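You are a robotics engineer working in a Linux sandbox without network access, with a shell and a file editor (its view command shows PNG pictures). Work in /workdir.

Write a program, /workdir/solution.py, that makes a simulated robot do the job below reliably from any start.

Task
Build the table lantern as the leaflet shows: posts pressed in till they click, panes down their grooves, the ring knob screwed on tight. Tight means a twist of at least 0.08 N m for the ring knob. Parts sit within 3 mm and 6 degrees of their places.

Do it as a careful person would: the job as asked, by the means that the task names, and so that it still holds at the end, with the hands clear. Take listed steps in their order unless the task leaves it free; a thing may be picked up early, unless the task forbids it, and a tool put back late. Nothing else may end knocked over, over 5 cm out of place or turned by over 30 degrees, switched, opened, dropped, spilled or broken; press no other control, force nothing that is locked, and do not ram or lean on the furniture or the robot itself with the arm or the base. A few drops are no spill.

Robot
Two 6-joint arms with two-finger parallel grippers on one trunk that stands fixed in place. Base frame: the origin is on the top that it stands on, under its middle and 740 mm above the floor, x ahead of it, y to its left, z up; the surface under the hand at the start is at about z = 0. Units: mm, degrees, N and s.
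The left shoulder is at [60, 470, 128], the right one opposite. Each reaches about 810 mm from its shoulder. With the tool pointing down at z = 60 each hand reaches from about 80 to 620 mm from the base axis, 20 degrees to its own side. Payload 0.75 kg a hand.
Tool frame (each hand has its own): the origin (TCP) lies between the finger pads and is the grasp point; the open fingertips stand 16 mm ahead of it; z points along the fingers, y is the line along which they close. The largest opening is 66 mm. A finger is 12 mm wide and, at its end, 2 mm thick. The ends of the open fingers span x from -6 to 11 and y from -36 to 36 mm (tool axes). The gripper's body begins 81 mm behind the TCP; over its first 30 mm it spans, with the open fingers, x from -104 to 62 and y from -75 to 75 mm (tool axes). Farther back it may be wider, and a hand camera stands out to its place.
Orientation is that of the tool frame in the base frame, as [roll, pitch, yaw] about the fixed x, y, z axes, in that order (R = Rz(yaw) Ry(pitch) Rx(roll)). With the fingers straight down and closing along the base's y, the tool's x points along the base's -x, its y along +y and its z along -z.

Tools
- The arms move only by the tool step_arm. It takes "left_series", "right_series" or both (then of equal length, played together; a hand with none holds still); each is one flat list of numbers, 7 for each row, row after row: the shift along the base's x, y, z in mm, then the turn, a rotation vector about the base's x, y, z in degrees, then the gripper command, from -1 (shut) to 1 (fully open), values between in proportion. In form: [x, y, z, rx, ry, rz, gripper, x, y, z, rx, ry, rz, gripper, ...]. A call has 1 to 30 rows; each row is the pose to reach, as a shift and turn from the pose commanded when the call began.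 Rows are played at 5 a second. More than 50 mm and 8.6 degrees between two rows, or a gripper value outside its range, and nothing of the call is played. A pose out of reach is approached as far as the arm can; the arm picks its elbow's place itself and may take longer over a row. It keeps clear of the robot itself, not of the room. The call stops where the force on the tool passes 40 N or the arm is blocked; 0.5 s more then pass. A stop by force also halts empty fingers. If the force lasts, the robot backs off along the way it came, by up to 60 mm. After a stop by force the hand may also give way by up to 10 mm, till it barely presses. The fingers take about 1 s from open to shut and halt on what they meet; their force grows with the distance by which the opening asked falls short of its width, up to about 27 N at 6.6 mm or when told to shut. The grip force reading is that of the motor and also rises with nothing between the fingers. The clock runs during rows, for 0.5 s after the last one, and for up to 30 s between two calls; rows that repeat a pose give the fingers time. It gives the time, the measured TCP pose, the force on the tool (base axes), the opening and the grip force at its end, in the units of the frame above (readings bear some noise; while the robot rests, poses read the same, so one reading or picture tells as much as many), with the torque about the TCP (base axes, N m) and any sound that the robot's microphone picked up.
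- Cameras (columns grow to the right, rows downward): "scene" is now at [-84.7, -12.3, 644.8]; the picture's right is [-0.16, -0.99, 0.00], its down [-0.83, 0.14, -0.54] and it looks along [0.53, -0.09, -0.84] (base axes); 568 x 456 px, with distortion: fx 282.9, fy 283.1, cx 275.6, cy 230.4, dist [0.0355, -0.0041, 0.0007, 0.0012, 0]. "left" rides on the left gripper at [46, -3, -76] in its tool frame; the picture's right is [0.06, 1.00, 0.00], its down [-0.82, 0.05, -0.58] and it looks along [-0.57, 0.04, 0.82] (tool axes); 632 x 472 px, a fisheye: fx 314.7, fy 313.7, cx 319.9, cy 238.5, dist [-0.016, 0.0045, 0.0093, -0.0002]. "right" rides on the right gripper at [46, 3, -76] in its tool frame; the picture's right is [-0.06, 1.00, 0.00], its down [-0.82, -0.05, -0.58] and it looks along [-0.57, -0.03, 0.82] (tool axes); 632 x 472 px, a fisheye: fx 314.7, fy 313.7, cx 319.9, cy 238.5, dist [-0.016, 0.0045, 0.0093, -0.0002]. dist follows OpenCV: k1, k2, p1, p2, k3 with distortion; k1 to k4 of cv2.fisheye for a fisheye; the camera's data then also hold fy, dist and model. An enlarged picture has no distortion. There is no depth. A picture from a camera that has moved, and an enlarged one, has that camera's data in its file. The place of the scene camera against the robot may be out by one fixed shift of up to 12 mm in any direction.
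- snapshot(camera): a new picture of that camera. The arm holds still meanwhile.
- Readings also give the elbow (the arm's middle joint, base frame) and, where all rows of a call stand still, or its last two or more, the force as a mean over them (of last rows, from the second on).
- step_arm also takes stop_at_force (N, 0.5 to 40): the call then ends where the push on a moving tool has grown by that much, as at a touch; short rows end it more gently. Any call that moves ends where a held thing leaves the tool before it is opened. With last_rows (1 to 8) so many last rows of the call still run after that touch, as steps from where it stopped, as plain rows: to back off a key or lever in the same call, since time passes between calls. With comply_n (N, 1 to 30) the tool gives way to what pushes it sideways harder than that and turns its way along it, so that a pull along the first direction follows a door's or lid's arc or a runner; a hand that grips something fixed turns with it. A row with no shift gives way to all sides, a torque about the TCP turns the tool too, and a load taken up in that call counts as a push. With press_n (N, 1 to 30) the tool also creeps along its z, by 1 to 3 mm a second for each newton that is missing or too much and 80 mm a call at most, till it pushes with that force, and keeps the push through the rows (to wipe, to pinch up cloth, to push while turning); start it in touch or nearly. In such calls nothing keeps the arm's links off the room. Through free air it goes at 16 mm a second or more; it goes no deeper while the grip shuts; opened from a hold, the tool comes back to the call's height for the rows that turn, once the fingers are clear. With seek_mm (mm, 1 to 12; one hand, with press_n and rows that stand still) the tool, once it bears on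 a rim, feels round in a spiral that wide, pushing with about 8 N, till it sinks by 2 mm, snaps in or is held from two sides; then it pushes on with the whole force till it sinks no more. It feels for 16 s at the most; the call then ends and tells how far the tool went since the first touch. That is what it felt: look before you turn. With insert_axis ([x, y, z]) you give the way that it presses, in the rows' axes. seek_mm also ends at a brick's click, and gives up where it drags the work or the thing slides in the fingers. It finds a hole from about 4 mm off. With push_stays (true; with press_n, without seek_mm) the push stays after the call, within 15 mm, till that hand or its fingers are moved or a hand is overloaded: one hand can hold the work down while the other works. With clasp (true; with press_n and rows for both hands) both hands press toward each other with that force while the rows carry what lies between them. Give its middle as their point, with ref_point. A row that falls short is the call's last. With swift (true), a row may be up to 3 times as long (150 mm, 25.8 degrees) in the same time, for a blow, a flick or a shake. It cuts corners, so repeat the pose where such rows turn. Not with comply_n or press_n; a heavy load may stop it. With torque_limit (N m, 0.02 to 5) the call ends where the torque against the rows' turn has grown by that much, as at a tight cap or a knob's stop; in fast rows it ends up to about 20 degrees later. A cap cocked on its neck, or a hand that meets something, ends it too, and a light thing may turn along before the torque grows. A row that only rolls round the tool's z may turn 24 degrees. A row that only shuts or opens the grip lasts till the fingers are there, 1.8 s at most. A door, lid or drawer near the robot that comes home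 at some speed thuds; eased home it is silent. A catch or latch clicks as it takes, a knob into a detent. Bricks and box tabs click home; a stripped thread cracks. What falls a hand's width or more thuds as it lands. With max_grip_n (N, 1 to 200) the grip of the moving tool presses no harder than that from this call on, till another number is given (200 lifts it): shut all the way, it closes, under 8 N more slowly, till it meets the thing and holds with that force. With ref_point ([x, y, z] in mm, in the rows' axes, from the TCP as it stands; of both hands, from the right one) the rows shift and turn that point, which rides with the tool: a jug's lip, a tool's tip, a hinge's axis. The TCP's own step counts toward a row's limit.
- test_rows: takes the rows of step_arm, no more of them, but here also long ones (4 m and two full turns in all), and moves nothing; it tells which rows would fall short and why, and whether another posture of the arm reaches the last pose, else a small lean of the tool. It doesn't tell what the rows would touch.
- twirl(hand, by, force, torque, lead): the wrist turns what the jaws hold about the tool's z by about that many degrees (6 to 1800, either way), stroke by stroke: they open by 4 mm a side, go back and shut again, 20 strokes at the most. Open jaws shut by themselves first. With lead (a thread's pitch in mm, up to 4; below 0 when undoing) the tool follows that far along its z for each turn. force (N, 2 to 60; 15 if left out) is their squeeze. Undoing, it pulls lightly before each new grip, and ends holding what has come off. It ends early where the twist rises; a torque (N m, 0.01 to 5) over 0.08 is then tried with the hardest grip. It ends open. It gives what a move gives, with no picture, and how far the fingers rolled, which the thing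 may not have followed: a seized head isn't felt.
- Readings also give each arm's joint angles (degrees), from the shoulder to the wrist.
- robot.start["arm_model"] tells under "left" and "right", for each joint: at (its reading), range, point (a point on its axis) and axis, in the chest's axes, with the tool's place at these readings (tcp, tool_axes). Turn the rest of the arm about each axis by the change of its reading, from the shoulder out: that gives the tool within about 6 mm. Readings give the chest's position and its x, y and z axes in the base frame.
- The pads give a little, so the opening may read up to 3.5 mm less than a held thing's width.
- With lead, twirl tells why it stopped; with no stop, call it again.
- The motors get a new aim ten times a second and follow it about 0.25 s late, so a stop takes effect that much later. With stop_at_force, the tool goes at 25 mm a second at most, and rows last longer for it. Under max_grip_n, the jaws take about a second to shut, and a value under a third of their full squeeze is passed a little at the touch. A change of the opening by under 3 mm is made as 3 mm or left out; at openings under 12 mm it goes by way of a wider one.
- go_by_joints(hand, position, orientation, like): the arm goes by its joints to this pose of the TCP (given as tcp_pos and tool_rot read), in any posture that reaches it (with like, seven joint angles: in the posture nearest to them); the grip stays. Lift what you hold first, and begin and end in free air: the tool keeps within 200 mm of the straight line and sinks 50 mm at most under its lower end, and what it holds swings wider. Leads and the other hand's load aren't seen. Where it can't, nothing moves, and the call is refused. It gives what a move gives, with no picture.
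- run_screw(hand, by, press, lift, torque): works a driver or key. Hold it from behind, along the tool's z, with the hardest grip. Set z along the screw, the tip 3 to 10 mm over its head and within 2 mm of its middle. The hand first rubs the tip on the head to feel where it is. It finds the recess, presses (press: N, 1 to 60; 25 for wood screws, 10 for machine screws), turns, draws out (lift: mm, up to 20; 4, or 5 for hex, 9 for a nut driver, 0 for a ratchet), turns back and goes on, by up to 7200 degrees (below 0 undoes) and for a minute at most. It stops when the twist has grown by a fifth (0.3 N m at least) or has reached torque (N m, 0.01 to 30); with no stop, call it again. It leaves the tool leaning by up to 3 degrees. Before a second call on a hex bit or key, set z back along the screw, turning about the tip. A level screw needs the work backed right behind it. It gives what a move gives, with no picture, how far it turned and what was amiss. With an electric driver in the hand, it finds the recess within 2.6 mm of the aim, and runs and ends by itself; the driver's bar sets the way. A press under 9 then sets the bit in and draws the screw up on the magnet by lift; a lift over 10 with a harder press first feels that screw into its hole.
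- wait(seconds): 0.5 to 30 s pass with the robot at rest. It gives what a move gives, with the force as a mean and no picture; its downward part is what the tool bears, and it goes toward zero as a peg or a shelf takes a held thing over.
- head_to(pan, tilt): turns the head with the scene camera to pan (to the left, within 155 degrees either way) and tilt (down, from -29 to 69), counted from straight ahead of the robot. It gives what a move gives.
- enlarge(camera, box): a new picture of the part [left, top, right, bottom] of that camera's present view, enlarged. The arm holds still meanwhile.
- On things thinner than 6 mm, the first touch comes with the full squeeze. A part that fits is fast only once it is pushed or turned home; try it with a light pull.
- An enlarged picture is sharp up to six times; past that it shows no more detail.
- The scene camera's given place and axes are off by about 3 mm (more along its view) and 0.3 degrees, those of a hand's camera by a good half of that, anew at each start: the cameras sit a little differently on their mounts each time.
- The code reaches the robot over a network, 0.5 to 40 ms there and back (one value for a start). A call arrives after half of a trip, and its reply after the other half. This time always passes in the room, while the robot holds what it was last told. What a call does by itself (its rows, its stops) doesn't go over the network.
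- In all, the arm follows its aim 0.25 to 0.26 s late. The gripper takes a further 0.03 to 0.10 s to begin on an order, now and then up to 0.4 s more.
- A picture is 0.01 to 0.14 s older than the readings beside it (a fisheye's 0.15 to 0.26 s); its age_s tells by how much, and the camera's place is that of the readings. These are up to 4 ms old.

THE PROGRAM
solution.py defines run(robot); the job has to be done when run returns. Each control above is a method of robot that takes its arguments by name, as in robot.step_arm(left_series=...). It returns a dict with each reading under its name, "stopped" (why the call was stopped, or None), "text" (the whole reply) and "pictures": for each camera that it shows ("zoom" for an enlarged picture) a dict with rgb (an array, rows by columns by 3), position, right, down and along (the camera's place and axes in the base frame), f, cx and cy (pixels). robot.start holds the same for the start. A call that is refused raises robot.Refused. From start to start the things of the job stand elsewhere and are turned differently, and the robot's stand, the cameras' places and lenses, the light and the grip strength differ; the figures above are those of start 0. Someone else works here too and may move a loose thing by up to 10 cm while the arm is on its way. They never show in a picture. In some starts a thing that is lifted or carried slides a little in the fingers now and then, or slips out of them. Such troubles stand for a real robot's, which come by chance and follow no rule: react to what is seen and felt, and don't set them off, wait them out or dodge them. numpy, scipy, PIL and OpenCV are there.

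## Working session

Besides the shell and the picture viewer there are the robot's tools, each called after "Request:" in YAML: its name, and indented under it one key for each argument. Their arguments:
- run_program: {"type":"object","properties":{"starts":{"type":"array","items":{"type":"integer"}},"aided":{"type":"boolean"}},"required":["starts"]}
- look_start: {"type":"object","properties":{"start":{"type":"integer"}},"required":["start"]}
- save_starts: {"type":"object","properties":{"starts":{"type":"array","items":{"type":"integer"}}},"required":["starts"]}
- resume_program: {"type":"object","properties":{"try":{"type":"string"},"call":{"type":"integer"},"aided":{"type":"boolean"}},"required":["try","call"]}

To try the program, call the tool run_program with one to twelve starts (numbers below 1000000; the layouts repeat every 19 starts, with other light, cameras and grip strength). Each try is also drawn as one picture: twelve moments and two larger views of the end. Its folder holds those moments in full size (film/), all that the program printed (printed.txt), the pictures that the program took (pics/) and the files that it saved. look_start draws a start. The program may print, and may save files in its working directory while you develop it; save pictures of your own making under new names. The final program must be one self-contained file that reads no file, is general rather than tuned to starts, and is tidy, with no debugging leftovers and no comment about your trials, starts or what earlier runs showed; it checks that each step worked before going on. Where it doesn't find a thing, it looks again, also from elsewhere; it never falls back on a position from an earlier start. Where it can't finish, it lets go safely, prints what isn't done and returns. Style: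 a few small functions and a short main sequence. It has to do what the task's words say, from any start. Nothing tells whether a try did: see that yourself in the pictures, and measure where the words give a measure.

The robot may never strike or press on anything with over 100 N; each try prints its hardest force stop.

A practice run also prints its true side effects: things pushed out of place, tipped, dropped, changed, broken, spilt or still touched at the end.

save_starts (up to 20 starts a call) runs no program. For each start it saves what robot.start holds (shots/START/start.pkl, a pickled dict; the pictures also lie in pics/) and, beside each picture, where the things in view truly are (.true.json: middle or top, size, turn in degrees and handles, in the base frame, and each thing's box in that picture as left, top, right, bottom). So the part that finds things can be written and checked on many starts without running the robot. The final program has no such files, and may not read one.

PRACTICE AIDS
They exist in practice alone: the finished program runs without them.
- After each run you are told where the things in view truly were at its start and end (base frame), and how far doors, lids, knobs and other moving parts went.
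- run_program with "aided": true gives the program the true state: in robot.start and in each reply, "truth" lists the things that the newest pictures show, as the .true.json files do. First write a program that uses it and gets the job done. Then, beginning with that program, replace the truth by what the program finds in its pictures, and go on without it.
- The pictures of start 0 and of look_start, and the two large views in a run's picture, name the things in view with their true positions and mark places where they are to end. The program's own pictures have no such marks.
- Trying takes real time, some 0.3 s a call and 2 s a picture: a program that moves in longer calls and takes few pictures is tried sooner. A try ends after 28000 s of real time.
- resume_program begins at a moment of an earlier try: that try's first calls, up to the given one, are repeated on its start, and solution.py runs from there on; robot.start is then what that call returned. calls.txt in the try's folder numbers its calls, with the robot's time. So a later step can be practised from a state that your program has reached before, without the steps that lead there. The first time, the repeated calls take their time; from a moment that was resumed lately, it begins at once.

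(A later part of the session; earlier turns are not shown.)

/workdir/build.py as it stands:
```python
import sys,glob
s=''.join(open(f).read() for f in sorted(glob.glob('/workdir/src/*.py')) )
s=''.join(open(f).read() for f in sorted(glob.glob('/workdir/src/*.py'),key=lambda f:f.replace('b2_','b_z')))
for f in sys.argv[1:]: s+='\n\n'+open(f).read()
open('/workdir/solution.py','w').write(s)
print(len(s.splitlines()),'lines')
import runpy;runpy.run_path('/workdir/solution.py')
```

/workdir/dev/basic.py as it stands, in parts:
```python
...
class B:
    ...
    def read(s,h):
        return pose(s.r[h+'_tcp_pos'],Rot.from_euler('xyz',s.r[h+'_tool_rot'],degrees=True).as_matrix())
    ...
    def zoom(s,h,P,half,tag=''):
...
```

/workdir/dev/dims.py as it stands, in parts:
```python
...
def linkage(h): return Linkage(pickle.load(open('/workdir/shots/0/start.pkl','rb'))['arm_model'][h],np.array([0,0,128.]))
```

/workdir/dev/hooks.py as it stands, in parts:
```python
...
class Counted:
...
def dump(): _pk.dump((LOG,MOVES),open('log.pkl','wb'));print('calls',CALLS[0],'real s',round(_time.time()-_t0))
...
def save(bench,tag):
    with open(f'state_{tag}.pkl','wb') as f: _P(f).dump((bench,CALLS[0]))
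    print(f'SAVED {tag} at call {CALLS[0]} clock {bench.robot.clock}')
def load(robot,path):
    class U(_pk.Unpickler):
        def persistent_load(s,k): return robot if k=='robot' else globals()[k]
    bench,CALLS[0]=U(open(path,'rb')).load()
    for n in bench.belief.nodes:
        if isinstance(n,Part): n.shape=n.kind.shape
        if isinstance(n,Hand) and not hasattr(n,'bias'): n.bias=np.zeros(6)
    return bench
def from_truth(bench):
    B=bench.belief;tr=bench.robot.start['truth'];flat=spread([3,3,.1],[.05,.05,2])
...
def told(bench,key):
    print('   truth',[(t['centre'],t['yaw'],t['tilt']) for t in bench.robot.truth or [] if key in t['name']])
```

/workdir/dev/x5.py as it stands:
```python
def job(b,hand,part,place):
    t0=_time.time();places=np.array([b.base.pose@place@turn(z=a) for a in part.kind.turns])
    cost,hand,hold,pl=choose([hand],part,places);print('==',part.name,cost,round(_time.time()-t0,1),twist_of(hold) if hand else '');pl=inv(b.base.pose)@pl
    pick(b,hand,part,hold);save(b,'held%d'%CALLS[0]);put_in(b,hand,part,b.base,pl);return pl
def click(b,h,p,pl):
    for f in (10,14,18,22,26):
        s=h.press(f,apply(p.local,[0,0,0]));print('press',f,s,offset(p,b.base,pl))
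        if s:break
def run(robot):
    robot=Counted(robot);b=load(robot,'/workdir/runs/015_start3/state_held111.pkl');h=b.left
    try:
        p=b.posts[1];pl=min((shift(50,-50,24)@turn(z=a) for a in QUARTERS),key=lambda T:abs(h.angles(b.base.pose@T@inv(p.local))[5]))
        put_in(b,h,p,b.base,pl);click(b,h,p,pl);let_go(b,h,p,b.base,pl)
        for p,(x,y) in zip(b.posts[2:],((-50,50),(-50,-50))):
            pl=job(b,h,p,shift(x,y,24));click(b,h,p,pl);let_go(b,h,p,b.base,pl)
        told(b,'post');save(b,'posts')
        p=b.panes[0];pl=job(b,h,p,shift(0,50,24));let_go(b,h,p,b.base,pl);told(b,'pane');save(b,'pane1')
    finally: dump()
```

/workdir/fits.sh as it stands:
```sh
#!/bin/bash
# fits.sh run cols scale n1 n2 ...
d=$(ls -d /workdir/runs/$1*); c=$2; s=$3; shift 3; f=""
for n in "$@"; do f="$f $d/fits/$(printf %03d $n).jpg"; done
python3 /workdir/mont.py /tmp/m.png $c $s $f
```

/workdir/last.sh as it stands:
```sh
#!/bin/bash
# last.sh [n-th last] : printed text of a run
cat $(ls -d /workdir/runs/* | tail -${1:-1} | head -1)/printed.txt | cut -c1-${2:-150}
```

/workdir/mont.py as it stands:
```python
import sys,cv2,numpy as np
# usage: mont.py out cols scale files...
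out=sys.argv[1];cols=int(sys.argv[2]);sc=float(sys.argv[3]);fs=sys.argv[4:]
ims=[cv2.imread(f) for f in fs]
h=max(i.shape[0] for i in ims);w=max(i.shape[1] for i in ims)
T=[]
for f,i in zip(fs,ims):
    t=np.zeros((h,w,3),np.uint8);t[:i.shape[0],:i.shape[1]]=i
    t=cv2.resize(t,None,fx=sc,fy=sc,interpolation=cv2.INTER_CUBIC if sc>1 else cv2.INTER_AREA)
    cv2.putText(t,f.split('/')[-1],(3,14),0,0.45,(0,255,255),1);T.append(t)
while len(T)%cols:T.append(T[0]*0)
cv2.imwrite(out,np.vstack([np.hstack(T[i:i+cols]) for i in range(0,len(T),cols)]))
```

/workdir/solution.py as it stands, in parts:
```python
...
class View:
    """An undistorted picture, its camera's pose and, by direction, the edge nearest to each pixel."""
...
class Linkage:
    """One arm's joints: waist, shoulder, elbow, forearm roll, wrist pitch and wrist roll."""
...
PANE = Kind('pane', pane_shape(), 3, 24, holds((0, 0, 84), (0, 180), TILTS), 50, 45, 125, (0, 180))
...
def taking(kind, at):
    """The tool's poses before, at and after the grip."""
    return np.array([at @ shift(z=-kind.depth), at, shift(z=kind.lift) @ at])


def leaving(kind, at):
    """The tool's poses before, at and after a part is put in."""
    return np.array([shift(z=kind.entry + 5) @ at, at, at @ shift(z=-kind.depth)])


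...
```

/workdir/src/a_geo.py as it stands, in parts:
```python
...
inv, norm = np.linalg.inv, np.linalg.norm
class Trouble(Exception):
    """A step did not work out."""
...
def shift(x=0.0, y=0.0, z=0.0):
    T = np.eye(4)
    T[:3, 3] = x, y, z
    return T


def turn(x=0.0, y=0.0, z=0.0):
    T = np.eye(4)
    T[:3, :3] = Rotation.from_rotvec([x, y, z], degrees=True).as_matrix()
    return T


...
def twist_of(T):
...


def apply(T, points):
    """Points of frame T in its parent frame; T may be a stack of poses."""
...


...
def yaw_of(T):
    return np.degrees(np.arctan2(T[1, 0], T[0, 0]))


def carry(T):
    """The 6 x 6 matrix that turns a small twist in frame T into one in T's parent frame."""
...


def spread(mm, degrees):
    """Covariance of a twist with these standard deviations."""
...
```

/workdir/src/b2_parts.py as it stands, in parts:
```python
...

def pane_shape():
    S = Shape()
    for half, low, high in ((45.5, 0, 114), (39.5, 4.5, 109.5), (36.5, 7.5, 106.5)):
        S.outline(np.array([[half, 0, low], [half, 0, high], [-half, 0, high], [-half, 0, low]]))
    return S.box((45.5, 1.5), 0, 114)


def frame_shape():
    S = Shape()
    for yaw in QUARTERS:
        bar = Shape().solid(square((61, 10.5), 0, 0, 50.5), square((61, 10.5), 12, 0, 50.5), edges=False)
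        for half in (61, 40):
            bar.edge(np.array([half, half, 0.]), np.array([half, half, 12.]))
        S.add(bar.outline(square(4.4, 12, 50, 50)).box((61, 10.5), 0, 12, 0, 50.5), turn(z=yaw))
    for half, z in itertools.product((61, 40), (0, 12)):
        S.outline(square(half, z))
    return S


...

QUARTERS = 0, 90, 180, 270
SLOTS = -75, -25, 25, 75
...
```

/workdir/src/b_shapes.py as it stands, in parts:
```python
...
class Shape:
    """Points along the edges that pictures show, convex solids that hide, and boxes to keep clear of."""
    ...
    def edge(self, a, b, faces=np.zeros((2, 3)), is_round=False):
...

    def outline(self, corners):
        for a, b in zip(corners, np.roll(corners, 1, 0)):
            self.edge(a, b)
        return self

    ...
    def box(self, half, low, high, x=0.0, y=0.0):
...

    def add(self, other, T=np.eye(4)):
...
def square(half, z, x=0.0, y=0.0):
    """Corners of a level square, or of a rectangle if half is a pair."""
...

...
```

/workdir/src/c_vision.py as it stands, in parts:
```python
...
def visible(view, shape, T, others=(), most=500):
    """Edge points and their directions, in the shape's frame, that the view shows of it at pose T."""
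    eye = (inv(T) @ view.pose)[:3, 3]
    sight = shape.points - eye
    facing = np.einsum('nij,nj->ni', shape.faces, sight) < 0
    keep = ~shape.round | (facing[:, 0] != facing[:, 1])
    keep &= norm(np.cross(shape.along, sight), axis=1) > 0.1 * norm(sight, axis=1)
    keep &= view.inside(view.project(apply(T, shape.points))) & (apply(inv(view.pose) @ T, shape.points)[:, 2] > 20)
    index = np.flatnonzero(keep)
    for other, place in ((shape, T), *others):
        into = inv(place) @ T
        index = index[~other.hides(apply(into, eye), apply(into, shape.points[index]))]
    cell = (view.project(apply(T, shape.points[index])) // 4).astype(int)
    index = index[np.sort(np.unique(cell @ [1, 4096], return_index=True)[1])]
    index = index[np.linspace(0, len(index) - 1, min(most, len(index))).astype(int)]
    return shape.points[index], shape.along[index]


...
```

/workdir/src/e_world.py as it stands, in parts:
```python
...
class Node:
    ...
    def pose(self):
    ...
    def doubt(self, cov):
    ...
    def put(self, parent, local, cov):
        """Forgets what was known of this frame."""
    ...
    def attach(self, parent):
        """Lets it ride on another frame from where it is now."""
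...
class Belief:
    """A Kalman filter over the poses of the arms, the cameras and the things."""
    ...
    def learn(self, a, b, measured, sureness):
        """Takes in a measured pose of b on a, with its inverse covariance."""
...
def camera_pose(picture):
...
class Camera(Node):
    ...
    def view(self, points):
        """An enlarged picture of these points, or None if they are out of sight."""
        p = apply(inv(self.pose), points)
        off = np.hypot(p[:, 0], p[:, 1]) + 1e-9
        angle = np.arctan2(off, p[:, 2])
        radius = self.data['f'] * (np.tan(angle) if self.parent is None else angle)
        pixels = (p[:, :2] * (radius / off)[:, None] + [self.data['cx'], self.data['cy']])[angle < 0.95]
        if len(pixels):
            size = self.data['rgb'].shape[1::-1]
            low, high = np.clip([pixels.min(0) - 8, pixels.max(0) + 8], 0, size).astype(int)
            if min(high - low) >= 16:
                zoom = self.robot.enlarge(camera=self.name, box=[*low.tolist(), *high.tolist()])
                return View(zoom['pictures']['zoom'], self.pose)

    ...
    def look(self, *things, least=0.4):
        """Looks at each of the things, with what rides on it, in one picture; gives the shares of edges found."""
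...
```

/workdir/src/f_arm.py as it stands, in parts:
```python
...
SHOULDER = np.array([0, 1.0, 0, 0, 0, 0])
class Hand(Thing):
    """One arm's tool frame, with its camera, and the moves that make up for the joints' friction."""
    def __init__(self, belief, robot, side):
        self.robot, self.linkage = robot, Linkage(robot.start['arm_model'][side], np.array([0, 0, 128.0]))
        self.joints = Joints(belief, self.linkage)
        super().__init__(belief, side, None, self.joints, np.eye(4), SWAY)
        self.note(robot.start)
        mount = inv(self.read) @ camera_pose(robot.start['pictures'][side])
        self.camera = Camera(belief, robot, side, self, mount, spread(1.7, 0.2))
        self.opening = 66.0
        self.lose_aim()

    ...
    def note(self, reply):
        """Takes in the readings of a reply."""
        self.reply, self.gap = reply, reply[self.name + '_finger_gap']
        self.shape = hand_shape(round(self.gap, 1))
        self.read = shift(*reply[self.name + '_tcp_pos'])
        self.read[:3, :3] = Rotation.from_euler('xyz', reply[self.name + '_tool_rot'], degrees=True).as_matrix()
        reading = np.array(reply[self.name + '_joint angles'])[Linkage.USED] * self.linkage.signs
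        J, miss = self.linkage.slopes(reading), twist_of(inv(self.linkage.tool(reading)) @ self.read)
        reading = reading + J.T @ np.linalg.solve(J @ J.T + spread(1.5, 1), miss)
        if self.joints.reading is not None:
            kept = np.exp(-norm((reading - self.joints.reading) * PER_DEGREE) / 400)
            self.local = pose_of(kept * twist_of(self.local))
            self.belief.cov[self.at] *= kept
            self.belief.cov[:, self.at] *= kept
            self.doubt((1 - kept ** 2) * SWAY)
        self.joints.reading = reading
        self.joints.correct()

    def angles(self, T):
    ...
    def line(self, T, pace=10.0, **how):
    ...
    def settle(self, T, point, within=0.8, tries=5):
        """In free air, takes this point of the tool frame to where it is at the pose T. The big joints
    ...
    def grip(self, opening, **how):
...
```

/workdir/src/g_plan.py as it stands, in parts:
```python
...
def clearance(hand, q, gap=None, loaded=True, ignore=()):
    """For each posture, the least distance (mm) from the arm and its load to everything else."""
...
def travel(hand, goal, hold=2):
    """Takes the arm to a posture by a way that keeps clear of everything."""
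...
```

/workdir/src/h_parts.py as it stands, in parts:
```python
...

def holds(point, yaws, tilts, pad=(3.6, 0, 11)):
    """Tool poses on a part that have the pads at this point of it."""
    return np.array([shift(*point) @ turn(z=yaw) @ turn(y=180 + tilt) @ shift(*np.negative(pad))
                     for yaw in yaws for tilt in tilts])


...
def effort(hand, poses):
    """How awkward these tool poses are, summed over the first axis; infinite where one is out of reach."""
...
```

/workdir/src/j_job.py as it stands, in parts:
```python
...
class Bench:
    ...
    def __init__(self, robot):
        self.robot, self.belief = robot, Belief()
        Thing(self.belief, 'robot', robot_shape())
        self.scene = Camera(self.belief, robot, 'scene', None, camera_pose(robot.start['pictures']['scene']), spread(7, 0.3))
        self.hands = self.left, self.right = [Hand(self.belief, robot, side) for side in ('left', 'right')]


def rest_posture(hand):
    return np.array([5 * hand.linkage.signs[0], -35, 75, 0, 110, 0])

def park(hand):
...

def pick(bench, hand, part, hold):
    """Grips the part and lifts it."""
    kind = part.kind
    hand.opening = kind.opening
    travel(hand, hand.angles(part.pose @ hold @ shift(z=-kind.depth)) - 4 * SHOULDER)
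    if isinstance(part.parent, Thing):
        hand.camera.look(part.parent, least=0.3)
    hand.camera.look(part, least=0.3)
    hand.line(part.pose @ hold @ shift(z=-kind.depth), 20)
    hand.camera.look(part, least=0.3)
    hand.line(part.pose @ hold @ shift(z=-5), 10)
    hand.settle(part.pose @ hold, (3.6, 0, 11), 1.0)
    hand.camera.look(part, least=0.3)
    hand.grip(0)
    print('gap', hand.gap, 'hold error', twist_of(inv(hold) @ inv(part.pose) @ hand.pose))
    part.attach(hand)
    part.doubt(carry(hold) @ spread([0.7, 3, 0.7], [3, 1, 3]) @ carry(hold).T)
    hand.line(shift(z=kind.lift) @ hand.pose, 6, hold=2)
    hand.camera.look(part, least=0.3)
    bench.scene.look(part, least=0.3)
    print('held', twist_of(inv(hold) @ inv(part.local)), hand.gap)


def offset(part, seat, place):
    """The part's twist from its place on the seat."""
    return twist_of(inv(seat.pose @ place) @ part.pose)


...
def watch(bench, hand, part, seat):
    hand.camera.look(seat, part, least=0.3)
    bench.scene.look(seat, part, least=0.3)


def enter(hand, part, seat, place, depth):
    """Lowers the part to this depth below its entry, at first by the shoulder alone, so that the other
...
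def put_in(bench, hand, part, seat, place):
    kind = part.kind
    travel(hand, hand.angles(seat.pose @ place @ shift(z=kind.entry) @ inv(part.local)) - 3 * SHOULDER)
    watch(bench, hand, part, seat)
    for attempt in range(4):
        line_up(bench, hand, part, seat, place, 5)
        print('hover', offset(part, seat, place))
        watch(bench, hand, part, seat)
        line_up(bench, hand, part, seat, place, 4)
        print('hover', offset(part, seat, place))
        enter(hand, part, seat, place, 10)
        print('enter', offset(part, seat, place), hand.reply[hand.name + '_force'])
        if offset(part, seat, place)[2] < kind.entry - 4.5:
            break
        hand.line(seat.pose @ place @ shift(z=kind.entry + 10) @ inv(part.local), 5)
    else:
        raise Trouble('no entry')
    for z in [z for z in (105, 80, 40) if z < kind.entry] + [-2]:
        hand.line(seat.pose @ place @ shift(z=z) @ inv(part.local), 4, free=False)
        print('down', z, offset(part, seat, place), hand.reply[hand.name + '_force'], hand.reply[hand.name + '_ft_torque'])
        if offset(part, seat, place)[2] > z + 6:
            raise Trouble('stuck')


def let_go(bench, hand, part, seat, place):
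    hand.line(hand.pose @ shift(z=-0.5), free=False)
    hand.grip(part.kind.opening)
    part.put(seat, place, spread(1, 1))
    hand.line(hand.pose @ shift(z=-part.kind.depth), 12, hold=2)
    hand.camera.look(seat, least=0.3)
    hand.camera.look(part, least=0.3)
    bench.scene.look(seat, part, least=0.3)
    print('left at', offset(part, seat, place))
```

View /tmp/m.png

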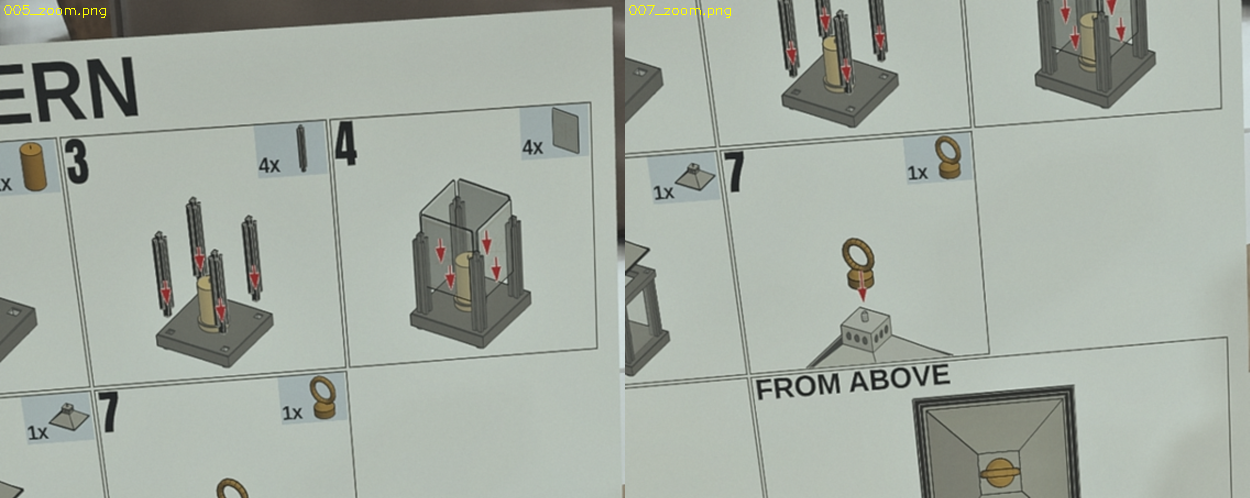

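```bash
cd /workdir && python3 - <<'E'
s=open('src/b2_parts.py').read()
i=s.index('def pane_shape');j=s.index('def frame_shape')
s=s[:i]+'''def pane_shape():
    """The glass hardly shows, so the edges are those of the print on one face."""
    S = Shape()
    for half, angle in (((39.5, 53.5), 0), ((36.5, 50.5), 0), ((1, 30), 0), ((1, 30), 60), ((1, 30), 120)):
        S.add(Shape().outline(square(half, 0), FLAT), shift(0, -1.5, 57) @ turn(x=90) @ turn(z=angle))
    return S.box((45.5, 1.5), 0, 114)


'''+s[j:]
s=s.replace("QUARTERS = ","FLAT = np.array([[0, 0, 1], [0, 0, -1]])\nQUARTERS = ")
open('src/b2_parts.py','w').write(s)
s=open('src/b_shapes.py').read()
s=s.replace('''    def outline(self, corners):
        for a, b in zip(corners, np.roll(corners, 1, 0)):
            self.edge(a, b)''','''    def outline(self, corners, faces=np.zeros((2, 3))):
        for a, b in zip(corners, np.roll(corners, 1, 0)):
            self.edge(a, b, faces)''')
open('src/b_shapes.py','w').write(s)
s=open('src/c_vision.py').read()
s=s.replace('''    facing = np.einsum('nij,nj->ni', shape.faces, sight) < 0
    keep = ~shape.round | (facing[:, 0] != facing[:, 1])
    keep &= norm(np.cross(shape.along, sight), axis=1) > 0.1 * norm(sight, axis=1)
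''','''    sight /= norm(sight, axis=1, keepdims=True)
    first, second = np.einsum('nij,nj->in', shape.faces, sight)
    edge_on = (shape.faces.prod(1).sum(1) < -0.99) & (np.abs(first) < 0.22)
    keep = (~shape.round | (first * second < 0)) & ~edge_on & (norm(np.cross(shape.along, sight), axis=1) > 0.1)
''')
open('src/c_vision.py','w').write(s)
s=open('src/j_job.py').read()
i=s.index('def pick');j=s.index('def offset')
s=s[:i]+'''def peer(hand, point, yaws, distance=280):
    """Takes the hand's camera to the easiest place from which it sees the point along one of these yaws."""
    ahead = apply(hand.camera.local, [0, 0, distance])
    poses = holds(point, np.add(yaws, 180), range(-40, 21, 10), ahead)
    cost = effort(hand, poses[None])
    cost[cost < np.inf] += 200 / (clearance(hand, hand.angles(poses[cost < np.inf])) - 35).clip(1e-6)
    if cost.min() > 100:
        raise Trouble(f'the {hand.name} hand has no place to look from')
    hand.opening = 66
    travel(hand, hand.angles(poses[cost.argmin()]))


def in_fingers(part, mm, degrees):
    """The covariance of the held part's twist for these errors in the tool frame, at the pads."""
    A = carry(inv(part.local) @ shift(*PAD))
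    return A @ spread(mm, degrees) @ A.T


def pick(bench, hand, part, hold):
    """Grips the part and lifts it."""
    kind, sought = part.kind, part.parent or part
    hand.opening = kind.opening
    travel(hand, hand.angles(part.pose @ hold @ shift(z=-kind.depth)) - 2 * SHOULDER)
    hand.camera.look(sought, least=0.3)
    hand.line(part.pose @ hold @ shift(z=-kind.depth), 20)
    hand.line(part.pose @ hold, 10)
    hand.camera.look(sought, least=0.3)
    hand.settle(part.pose @ hold, PAD, 1.5)
    hand.grip(0)
    print('gap', hand.gap, 'hold error', twist_of(inv(hold) @ inv(part.pose) @ hand.pose))
    part.attach(hand)
    part.doubt(in_fingers(part, [0.3, 5, 0.3], [5, 0.3, 5]))
    hand.belief.learn(hand, part, inv(hold), inv(in_fingers(part, [100, 0.3, 100], [0.3, 100, 0.4])))
    hand.line(shift(z=kind.lift) @ hand.pose, 6, hold=2)


'''+s[j:]
s=s.replace('''    hand.camera.look(seat, part, least=0.3)
    bench.scene.look(seat, part, least=0.3)


def enter''','''    for camera in bench.cameras(hand):
        camera.look(seat, part, least=0.45)
    print('held', twist_of(part.local))


def enter''')
s=s.replace('''- 3 * SHOULDER)
    watch(''','''- 3 * SHOULDER)
    print('held', twist_of(part.local))
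    part.doubt(in_fingers(part, [1.5, 0.1, 1.5], [0.1, 1.5, 0.1]))
    watch(''')
s=s.replace('''for side in ('left', 'right')]
''','''for side in ('left', 'right')]

    def cameras(self, hand):
        return [hand.camera, self.scene] + [h.camera for h in self.hands if h is not hand and np.abs(h.q - rest_posture(h)).max() > 5]
''')
s=s.replace('''    hand.camera.look(seat, least=0.3)
    hand.camera.look(part, least=0.3)
    bench.scene.look(seat, part, least=0.3)
''','''    for camera in bench.cameras(hand):
        camera.look(seat, part, least=0.45)
''')
open('src/j_job.py','w').write(s)
s=open('src/h_parts.py').read()
s=s.replace("def holds(point, yaws, tilts, pad=(3.6, 0, 11)):","PAD = 3.6, 0, 11    # the middle of the pads in the tool frame\n\n\ndef holds(point, yaws, tilts, pad=PAD):")
open('src/h_parts.py','w').write(s)
s=open('dev/x5.py').read()
i=s.index("def run")
s=s[:i]+'''def run(robot):
    robot=Counted(robot);b=load(robot,'/workdir/runs/016_start3/state_posts.pkl');h=b.left
    try:
        peer(b.right,apply(b.base.pose,[0,0,150]),yaw_of(b.base.pose)+np.array([45,135,225,315]));b.right.camera.look(b.base)
        for p,a in zip(b.panes,QUARTERS):
            pl=job(b,h,p,turn(z=a)@shift(0,50,24));let_go(b,h,p,b.base,pl);told(b,'pane');save(b,'pane%d'%a)
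    finally: dump()
'''
open('dev/x5.py','w').write(s)
E
python3 build.py dev/hooks.py dev/x5.py
```

```text
1169 lines
```

```bash
cd /workdir && sed -i 's/poses = holds(point, np.add(yaws, 180), range(-40, 21, 10), ahead)/poses = holds(point, yaws, (-30, -20, -10), ahead)/' src/j_job.py && python3 build.py dev/hooks.py dev/x5.py
```

```text
1169 lines
```

Request:
resume_program:
  try: "016_start3"
  call: 201
  aided: true

```text
start 3: the program crashed; ended at 302 s after 31 calls; force stops 0; side effects: none; picture: runs/017_start3/film.png
truly, at the start (base frame, mm): cast lantern base middle [212.0, 26.0, 17.0], turned 39.0 degrees; snowflake pane middle [383.0, 376.0, 64.0], turned -9.0 degrees; snowflake pane middle [375.0, 326.0, 64.0], turned -9.0 degrees; snowflake pane middle [367.0, 277.0, 64.0], turned -9.0 degrees; snowflake pane middle [359.0, 228.0, 64.0], turned -9.0 degrees; beeswax candle middle [195.0, -303.0, 35.0], turned 161.0 degrees; top frame middle [139.0, -179.0, 6.0], turned -176.0 degrees; lantern roof middle [375.0, -184.0, 38.0], turned -60.0 degrees; corner post middle [196.0, 308.0, 76.0], turned -124.0 degrees; corner post middle [168.0, 266.0, 76.0], turned -124.0 degrees; corner post middle [141.0, 225.0, 76.0], turned -124.0 degrees; corner post middle [113.0, 183.0, 76.0], turned -124.0 degrees; ring knob middle [392.0, -331.0, 8.0], turned 67.0 degrees; pane board middle [371.0, 300.0, 13.0], turned -99.0 degrees; lantern leaflet middle [581.0, 10.0, 133.0], turned -89.0 degrees; post board middle [154.0, 246.0, 11.0], turned -124.0 degrees
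truly, at the end (base frame, mm): cast lantern base middle [212.0, 26.0, 17.0], turned 39.0 degrees; snowflake pane middle [180.0, 64.0, 81.0], turned 39.0 degrees; snowflake pane middle [375.0, 326.0, 64.0], turned -9.0 degrees; snowflake pane middle [367.0, 277.0, 64.0], turned -9.0 degrees; snowflake pane middle [359.0, 228.0, 64.0], turned -9.0 degrees; beeswax candle middle [211.0, 25.0, 59.0], turned 99.0 degrees; top frame middle [139.0, -179.0, 6.0], turned -176.0 degrees; lantern roof middle [375.0, -184.0, 38.0], turned -60.0 degrees; corner post middle [219.0, 96.0, 79.0], turned -51.0 degrees; corner post middle [282.0, 19.0, 79.0], turned -51.0 degrees; corner post middle [141.0, 33.0, 79.0], turned -141.0 degrees; corner post middle [205.0, -44.0, 79.0], turned -140.0 degrees; ring knob middle [392.0, -331.0, 8.0], turned 67.0 degrees; post board middle [154.0, 247.0, 11.0], turned -124.0 degrees; pane board middle [371.0, 300.0, 13.0], turned -99.0 degrees; lantern leaflet middle [581.0, 10.0, 133.0], turned -89.0 degrees
n106 d[-1.  -0.8 -0.7 -1.  -0.5  0. ] chi11 sd[0.8 0.5 0.9 0.3 0.7 0.4]
  [013 c220] right>base 0.65 n1588 d[ 2.3 -0.7  0.2 -0.2 -0.2 -0.1] chi51 sd[0.4 0.4 0.6 0.2 0.2 0.1]
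  [014 c220] right>pane 0.71 n315 d[ 1.5  1.5  0.3  0.8 -0.4 -0.4] chi13 sd[0.7 0.6 0.4 0.4 0.5 0.4]
held [-13.4  -0.2  88.9  -0.1 168.7   0.3]
hover [ -0.    0.5 129.2  -0.7   0.4  -0.1]
enter [  1.6  -0.4 116.   -0.1  -0.2   0.2] [1.6, -2.7, -0.1]
down 105 [  1.6  -0.5 106.   -0.   -0.1   0.4] [1.5, -3.1, 0.3] [0.05, 0.01, 0.02]
down 80 [ 0.8 -0.7 79.  -0.1 -0.1 -0.1] [0.7, -0.3, 0.9] [0.05, -0.03, 0.03]
down 40 [ 0.8 -0.6 40.5 -0.1 -0.2  0. ] [-0.2, 0.3, 1.5] [0.06, 0.03, 0.0]
down -2 [ 0.8 -0.8  3.8 -0.2 -0.3  0.1] [-0.4, 4.1, 13.4] [0.25, -0.09, 0.03]
  [015 c230] left>base 0.83 n1352 d[-0.2 -0.1  1.  -0.1 -0.   0.1] chi1 sd[0.4 0.4 0.4 0.2 0.2 0.1]
  [016 c230] left>pane 0.00 n0 d[ 0.  0.  0. -0.  0. -0.] chi0 sd[1.1 1.1 1.1 1.  1.  1. ]
  [017 c231] scene>base 0.79 n1341 d[-0.   0.   0.2 -0.  -0.   0. ] chi0 sd[0.2 0.1 0.4 0.1 0.1 0.1]
  [018 c231] scene>pane 0.80 n1 d[-0.   0.  -0.  -0.4  0.1  0.3] chi0 sd[1.  0.9 1.1 0.5 1.  0.7]
  [019 c232] right>base 0.60 n2588 d[ 2.1 -1.1  1.9 -0.3 -0.1 -0.2] chi84 sd[0.4 0.4 0.5 0.2 0.2 0.1]
  [020 c232] right>pane 0.64 n376 d[ 4.2  2.6  1.7  1.5 -1.2 -1.7] chi33 sd[0.7 0.6 0.4 0.4 0.5 0.5]
left at [ 1.7  1.3  1.3  0.1  0.5 -0.4]
   truth [([180.0, 64.0, 81.0], 39.0, 0), ([375.0, 326.0, 64.0], -9.0, 2), ([367.0, 277.0, 64.0], -9.0, 2), ([359.0, 228.0, 64.0], -9.0, 2), ([371.0, 300.0, 13.0], -99.0, 0)]
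SAVED pane0 at call 232 clock 300.7
== pane inf 0.1 
calls 232 real s 254
Traceback (most recent call last):
  File "solution.py", line 1168, in run
    pl=job(b,h,p,turn(z=a)@shift(0,50,24));let_go(b,h,p,b.base,pl);told(b,'pane');save(b,'pane%d'%a)
  File "solution.py", line 1157, in job
    cost,hand,hold,pl=choose([hand],part,places);print('==',part.name,cost,round(_time.time()-t0,1),twist_of(hold) if hand else '');pl=inv(b.base.pose)@pl
                                                                                                                                       ~~~~~~~~~~~~~~~~^~~
ValueError: matmul: Input operand 1 does not have enough dimensions (has 0, gufunc core with signature (n?,k),(k,m?)->(n?,m?) requires 1)
```

```bash
cd /workdir && ./last.sh 1 150 | head -24; ./fits.sh 017 3 0.7 0 7 8 12 14 19
```

```text
  [000 c203] right>base 0.81 n2026 d[ 1.9  0.5  2.3 -0.3 -0.4 -0. ] chi3 sd[0.5 0.5 0.8 0.2 0.2 0.2]
== pane 3.154627434051757 0.1 [   5.5    0.    94.2   -0.  -170.    -0. ]
  [001 c205] left>pane board 0.81 n1256 d[-0.3 -1.4 -1.2 -0.1  0.1  0. ] chi2 sd[0.5 0.4 0.7 0.3 0.2 0.3]
  [002 c208] left>pane board 0.68 n1476 d[ 0.2 -0.2 -0.6 -0.1  0.   0. ] chi1 sd[0.4 0.4 0.4 0.2 0.2 0.2]
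gap 2.0 hold error [ 1.1 -0.6  0.   0.2  0.5  0.1]
SAVED held211 at call 211 clock 270.6
held [-13.    0.   93.6   0.  169.5  -0. ]
  [003 c213] left>base 0.79 n733 d[-0.7 -1.2  1.  -0.2  0.1  0.2] chi1 sd[0.5 0.5 0.9 0.2 0.2 0.3]
  [004 c213] left>pane 0.00 n0 d[ 0.  0. -0. -0.  0.  0.] chi0 sd[2.8 0.6 1.6 0.3 1.6 0.4]
  [005 c214] scene>base 0.78 n1194 d[ 0.1  0.   0.1 -0.  -0.  -0. ] chi0 sd[0.2 0.1 0.4 0.1 0.1 0.1]
  [006 c214] scene>pane 0.00 n45 d[ 0.  0.  0.  0. -0.  0.] chi0 sd[2.9 0.8 1.9 0.4 1.6 0.5]
  [007 c215] right>base 0.63 n1482 d[ 2.4 -0.7  0.6 -0.  -0.1 -0.2] chi60 sd[0.5 0.5 0.7 0.2 0.2 0.1]
  [008 c215] right>pane 0.73 n263 d[ 3.9  2.4  6.2  0.4 -0.9 -1.3] chi25 sd[0.9 0.9 0.5 0.4 0.7 0.5]
held [-14.1   0.1  89.1  -0.1 168.8  -0.1]
hover [  0.1  -0.1 130.   -0.6   0.6  -0.1]
  [009 c218] left>base 0.74 n863 d[-0.2  0.8  1.5  0.1  0.1  0. ] chi4 sd[0.4 0.4 0.7 0.2 0.2 0.2]
  [010 c218] left>pane 0.00 n0 d[ 0.  0.  0.  0. -0.  0.] chi0 sd[1.  0.6 0.9 0.3 0.7 0.4]
  [011 c219] scene>base 0.78 n1254 d[ 0.1  0.   0.  -0.  -0.   0. ] chi0 sd[0.2 0.1 0.4 0.1 0.1 0.1]
  [012 c219] scene>pane 0.47 n106 d[-1.  -0.8 -0.7 -1.  -0.5  0. ] chi11 sd[0.8 0.5 0.9 0.3 0.7 0.4]
  [013 c220] right>base 0.65 n1588 d[ 2.3 -0.7  0.2 -0.2 -0.2 -0.1] chi51 sd[0.4 0.4 0.6 0.2 0.2 0.1]
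  [014 c220] right>pane 0.71 n315 d[ 1.5  1.5  0.3  0.8 -0.4 -0.4] chi13 sd[0.7 0.6 0.4 0.4 0.5 0.4]
held [-13.4  -0.2  88.9  -0.1 168.7   0.3]
hover [ -0.    0.5 129.2  -0.7   0.4  -0.1]
enter [  1.6  -0.4 116.   -0.1  -0.2   0.2] [1.6, -2.7, -0.1]
```

View /tmp/m.png

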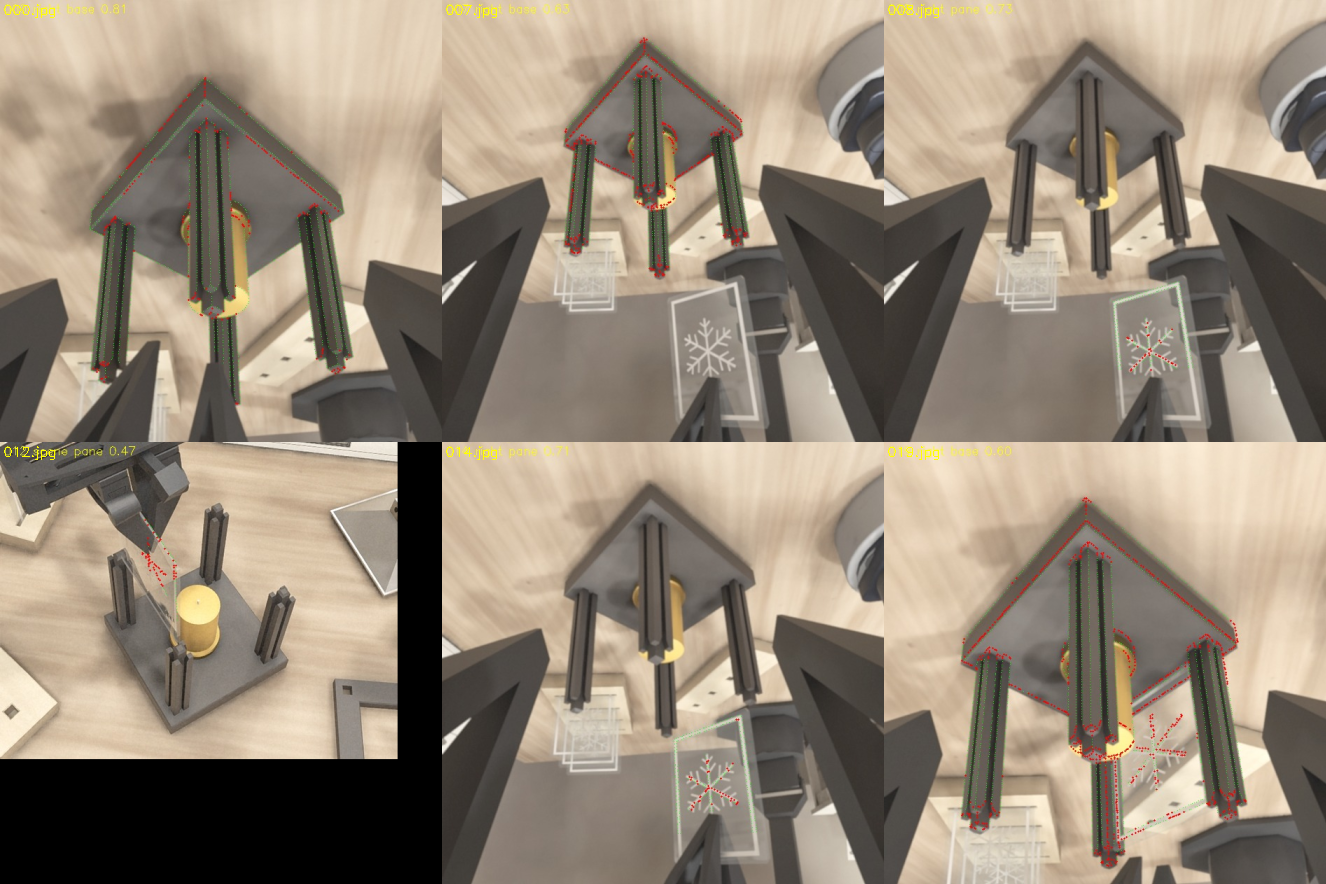

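```bash
cd /workdir && python3 - <<'E'
import json,glob,pickle,numpy as np
np.set_printoptions(precision=2,suppress=True,linewidth=200)
L,M=pickle.load(open('runs/017_start3/log.pkl','rb'))
for f in sorted(glob.glob('runs/017_start3/pics/*zoom.json')):
    p=json.load(open(f));print(f[-13:],{k:(np.round(v,3) if k in('position','age_s') else '') for k,v in p.items() if k in('position','age_s')},round(p['f']))
print(p.keys())
print([ (m['call'],m['aim']-m['reading']) for m in M if m['h']=='right'])
E
sed -n 201,204p runs/017_start3/calls.txt
```

```text
236_zoom.json {'position': array([-81.9,  12.5, 647.9]), 'age_s': np.float64(0.044)} 1097
239_zoom.json {'position': array([ 172. , -226.9,  270. ]), 'age_s': np.float64(0.178)} 661
241_zoom.json {'position': array([361.7, 375. , 241.5]), 'age_s': np.float64(0.235)} 264
245_zoom.json {'position': array([356.5, 375.8, 182. ]), 'age_s': np.float64(0.21)} 231
250_zoom.json {'position': array([150.1,  46.6, 342.5]), 'age_s': np.float64(0.229)} 369
251_zoom.json {'position': array([-81.9,  12.5, 647.9]), 'age_s': np.float64(0.019)} 948
252_zoom.json {'position': array([ 171.3, -227. ,  267.5]), 'age_s': np.float64(0.204)} 467
256_zoom.json {'position': array([157.2,  38.8, 321.8]), 'age_s': np.float64(0.21)} 394
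257_zoom.json {'position': array([-81.9,  12.5, 647.9]), 'age_s': np.float64(0.034)} 993
258_zoom.json {'position': array([ 171.3, -227. ,  267.3]), 'age_s': np.float64(0.201)} 498
269_zoom.json {'position': array([167.8,  43.8, 249.4]), 'age_s': np.float64(0.223)} 369
270_zoom.json {'position': array([-81.9,  12.5, 647.9]), 'age_s': np.float64(0.03)} 1097
271_zoom.json {'position': array([ 170.7, -226.9,  266.8]), 'age_s': np.float64(0.205)} 717
dict_keys(['position', 'right', 'down', 'along', 'f', 'cx', 'cy', 'age_s'])
[(202, array([ 0.07,  0.42, -0.27,  0.68, -0.62, -0.89]))]
201 250.9 s enlarge
202 255.0 s step_arm
203 255.0 s enlarge
204 261.8 s step_arm
```

```bash
cd /workdir && python3 - <<'E'
s=open('src/f_arm.py').read()
i=s.index('        self.read = shift');j=s.index('        J, miss = ')
s=s[:i]+'''        read = shift(*reply[self.name + '_tcp_pos'])
        read[:3, :3] = Rotation.from_euler('xyz', reply[self.name + '_tool_rot'], degrees=True).as_matrix()
        self.track(read, np.array(reply[self.name + '_joint angles'])[Linkage.USED] * self.linkage.signs)

    def track(self, read, reading):
        """Takes in the tool's pose as the motors read it, given joint readings near it."""
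        self.read = read
'''+s[j:]
s=s.replace('''        mount = inv(self.read) @ camera_pose(robot.start['pictures'][side])
        self.camera = Camera(belief, robot, side, self, mount, spread(1.7, 0.2))''','''        self.mount = inv(self.read) @ camera_pose(robot.start['pictures'][side])
        self.camera = Camera(belief, robot, side, self, self.mount, spread(1.7, 0.2))''')
open('src/f_arm.py','w').write(s)
s=open('src/e_world.py').read()
s=s.replace('''                zoom = self.robot.enlarge(camera=self.name, box=[*low.tolist(), *high.tolist()])
                return View(zoom['pictures']['zoom'], self.pose)''','''                zoom = self.robot.enlarge(camera=self.name, box=[*low.tolist(), *high.tolist()])['pictures']['zoom']
                if self.parent:
                    self.parent.track(camera_pose(zoom) @ inv(self.parent.mount), self.parent.joints.reading)
                return View(zoom, self.pose)''')
open('src/e_world.py','w').write(s)
s=open('dev/hooks.py').read()
s=s.replace("    return bench\n","        if isinstance(n,Hand) and not hasattr(n,'mount'): n.mount=inv(Hand(Belief(),robot,n.name).read)@camera_pose(robot.start['pictures'][n.name]) if 'right' in robot.start.get('pictures',{}) and 'arm_model' in robot.start else Hand(Belief(),Off(3),n.name).mount\n    return bench\n")
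s+='''class Off:
    Refused=KeyError;clock=0
    def __init__(s,n): s.start=_pk.load(open(f'/workdir/shots/{n}/start.pkl','rb'))
'''
open('dev/hooks.py','w').write(s)
E
python3 build.py dev/hooks.py dev/x5.py; cat > /tmp/o.py <<'E'
exec(open('/workdir/solution.py').read())
b=load(Off(3),'/workdir/runs/017_start3/state_pane0.pkl');h=b.left;p=b.panes[1]
for a in (90,180,270):
  for t in range(-40,41,10):
    hold=holds((0,0,84),(0,),(t,))[0];o=[]
    tk=taking(PANE,p.pose@hold);o=[round(effort(h,tk),1),clearance(h,h.angles(tk),24,False,[p])]
    for f in(0,180):
        lv=leaving(PANE,b.base.pose@turn(z=a)@shift(0,50,24)@turn(z=f)@hold);o+=[round(effort(h,lv),1),h.angles(lv)[:,0].min().round(),clearance(h,h.angles(lv),24,False,[p])]
    print(a,t,*o)
E
python3 /tmp/o.py 2>&1 | grep -v Warn
```

```text
1179 lines
90 -40 4.5 [31.2 13.1 33.3] inf -71.0 [nan nan nan] inf -89.0 [43.4  2.2  8.4]
90 -30 2.2 [34.7 14.9 34.2] inf -72.0 [nan nan nan] inf -86.0 [52.3  9.5 15.3]
90 -20 1.1 [37.  16.5 34.9] inf -74.0 [ nan 14.7  nan] inf -82.0 [62.  16.8 23.1]
90 -10 0.5 [38.2 18.2 35.3] inf -75.0 [ nan 15.  31.2] inf -79.0 [55.2 16.  31.1]
90 0 0.3 [38.9 19.9 35.6] inf -77.0 [40.5 15.4 39. ] inf -77.0 [41.6 15.4 39. ]
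90 10 0.4 [38.2 17.7 35.3] inf -80.0 [57.5 16.  31.1] inf -75.0 [ nan 15.  30.1]
90 20 0.9 [36.9 16.  34.7] inf -83.0 [57.7 12.4 23.1] inf -74.0 [ nan 14.7  nan]
90 30 1.8 [34.2 13.7 34. ] inf -86.0 [48.3  3.1 15.3] inf -72.0 [nan nan nan]
90 40 3.1 [22.8 14.  32.6] inf -90.0 [39.9 -1.9  8.2] inf -71.0 [nan nan nan]
180 -40 4.5 [31.2 13.1 33.3] 3.4 -55.0 [49.  13.1  8.7] inf -85.0 [ nan 13.2  nan]
180 -30 2.2 [34.7 14.9 34.2] 2.4 -58.0 [47.6 14.6 15.5] inf -82.0 [ nan 16.4  nan]
180 -20 1.1 [37.  16.5 34.9] 1.9 -62.0 [45.5 14.7 23.3] inf -78.0 [ nan 16.9 23. ]
180 -10 0.5 [38.2 18.2 35.3] 2.1 -66.0 [42.8 15.  31.3] inf -74.0 [ nan 16.2 31. ]
180 0 0.3 [38.9 19.9 35.6] inf -70.0 [ nan 15.5 38.9] inf -69.0 [ nan 15.5 38.9]
180 10 0.4 [38.2 17.7 35.3] inf -74.0 [ nan 16.2 29.8] 2.1 -65.0 [43.3 15.  31.3]
180 20 0.9 [36.9 16.  34.7] inf -79.0 [ nan 16.9 11.8] 2.0 -61.0 [45.9 14.7 23.3]
180 30 1.8 [34.2 13.7 34. ] inf -82.0 [ nan 16.4  nan] 2.4 -57.0 [47.9 14.6 15.5]
180 40 3.1 [22.8 14.  32.6] inf -85.0 [nan 9.3 nan] 3.4 -54.0 [49.1  9.7  8.7]
270 -40 4.5 [31.2 13.1 33.3] inf -74.0 [80.2  2.4  8.5] inf -62.0 [  nan -11.4   nan]
270 -30 2.2 [34.7 14.9 34.2] 3.2 -71.0 [78.3  9.4 15.2] inf -63.0 [nan 9.7 nan]
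270 -20 1.1 [37.  16.5 34.9] 2.0 -69.0 [74.4 15.4 23. ] inf -64.0 [ nan 17.1 12.7]
270 -10 0.5 [38.2 18.2 35.3] 1.4 -67.0 [67.6 15.7 31. ] 2.3 -65.0 [13.7 16.8 31.2]
270 0 0.3 [38.9 19.9 35.6] 1.1 -65.0 [58.1 16.2 38.9] 2.0 -66.0 [43.  16.2 38.9]
270 10 0.4 [38.2 17.7 35.3] 1.5 -64.0 [46.3 16.8 31.2] 2.3 -67.0 [60.3 15.7 31. ]
270 20 0.9 [36.9 16.  34.7] inf -63.0 [ nan 17.5 23.2] 2.9 -69.0 [74.1 12.4 23. ]
270 30 1.8 [34.2 13.7 34. ] inf -63.0 [ nan 17.2  nan] 4.0 -72.0 [78.8  3.  15.2]
270 40 3.1 [22.8 14.  32.6] inf -62.0 [nan 9.8 nan] inf -74.0 [80.4 -2.2  8.5]
```

```bash
cd /workdir && python3 - <<'E'
s=open('dev/x5.py').read()
i=s.index("def run")
s=s[:i]+'''def run(robot):
    robot=Counted(robot);b=load(robot,'/workdir/runs/017_start3/state_pane0.pkl');h=b.right
    try:
        b.panes[0].put(b.base,shift(0,50,24)@turn(z=round(yaw_of(b.panes[0].local)/180)*180),spread(.4,.3))
        b.right.doubt(spread(2,.5));b.right.camera.look(b.base)
        park(b.left)
        for p,z in ((b.frame,140),(b.roof,144)):
            pl=job(b,h,p,shift(z=z));let_go(b,h,p,b.base,pl);told(b,p.name);save(b,'z%d'%z)
    finally: dump()
'''
open('dev/x5.py','w').write(s)
s=open('src/j_job.py').read()
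s=s.replace("    hand.line(shift(z=kind.lift) @ hand.pose, 6, hold=2)\n","    hand.line(shift(z=kind.lift) @ hand.pose, 6, hold=2)\n    print('held', twist_of(part.local))\n    if kind is not PANE:\n        part.doubt(in_fingers(part, 0.5, 2))\n        hand.camera.look(part)\n    print('held', twist_of(part.local), hand.reply[hand.name + '_force'])\n")
open('src/j_job.py','w').write(s)
E
python3 build.py dev/hooks.py dev/x5.py
```

```text
1186 lines
```

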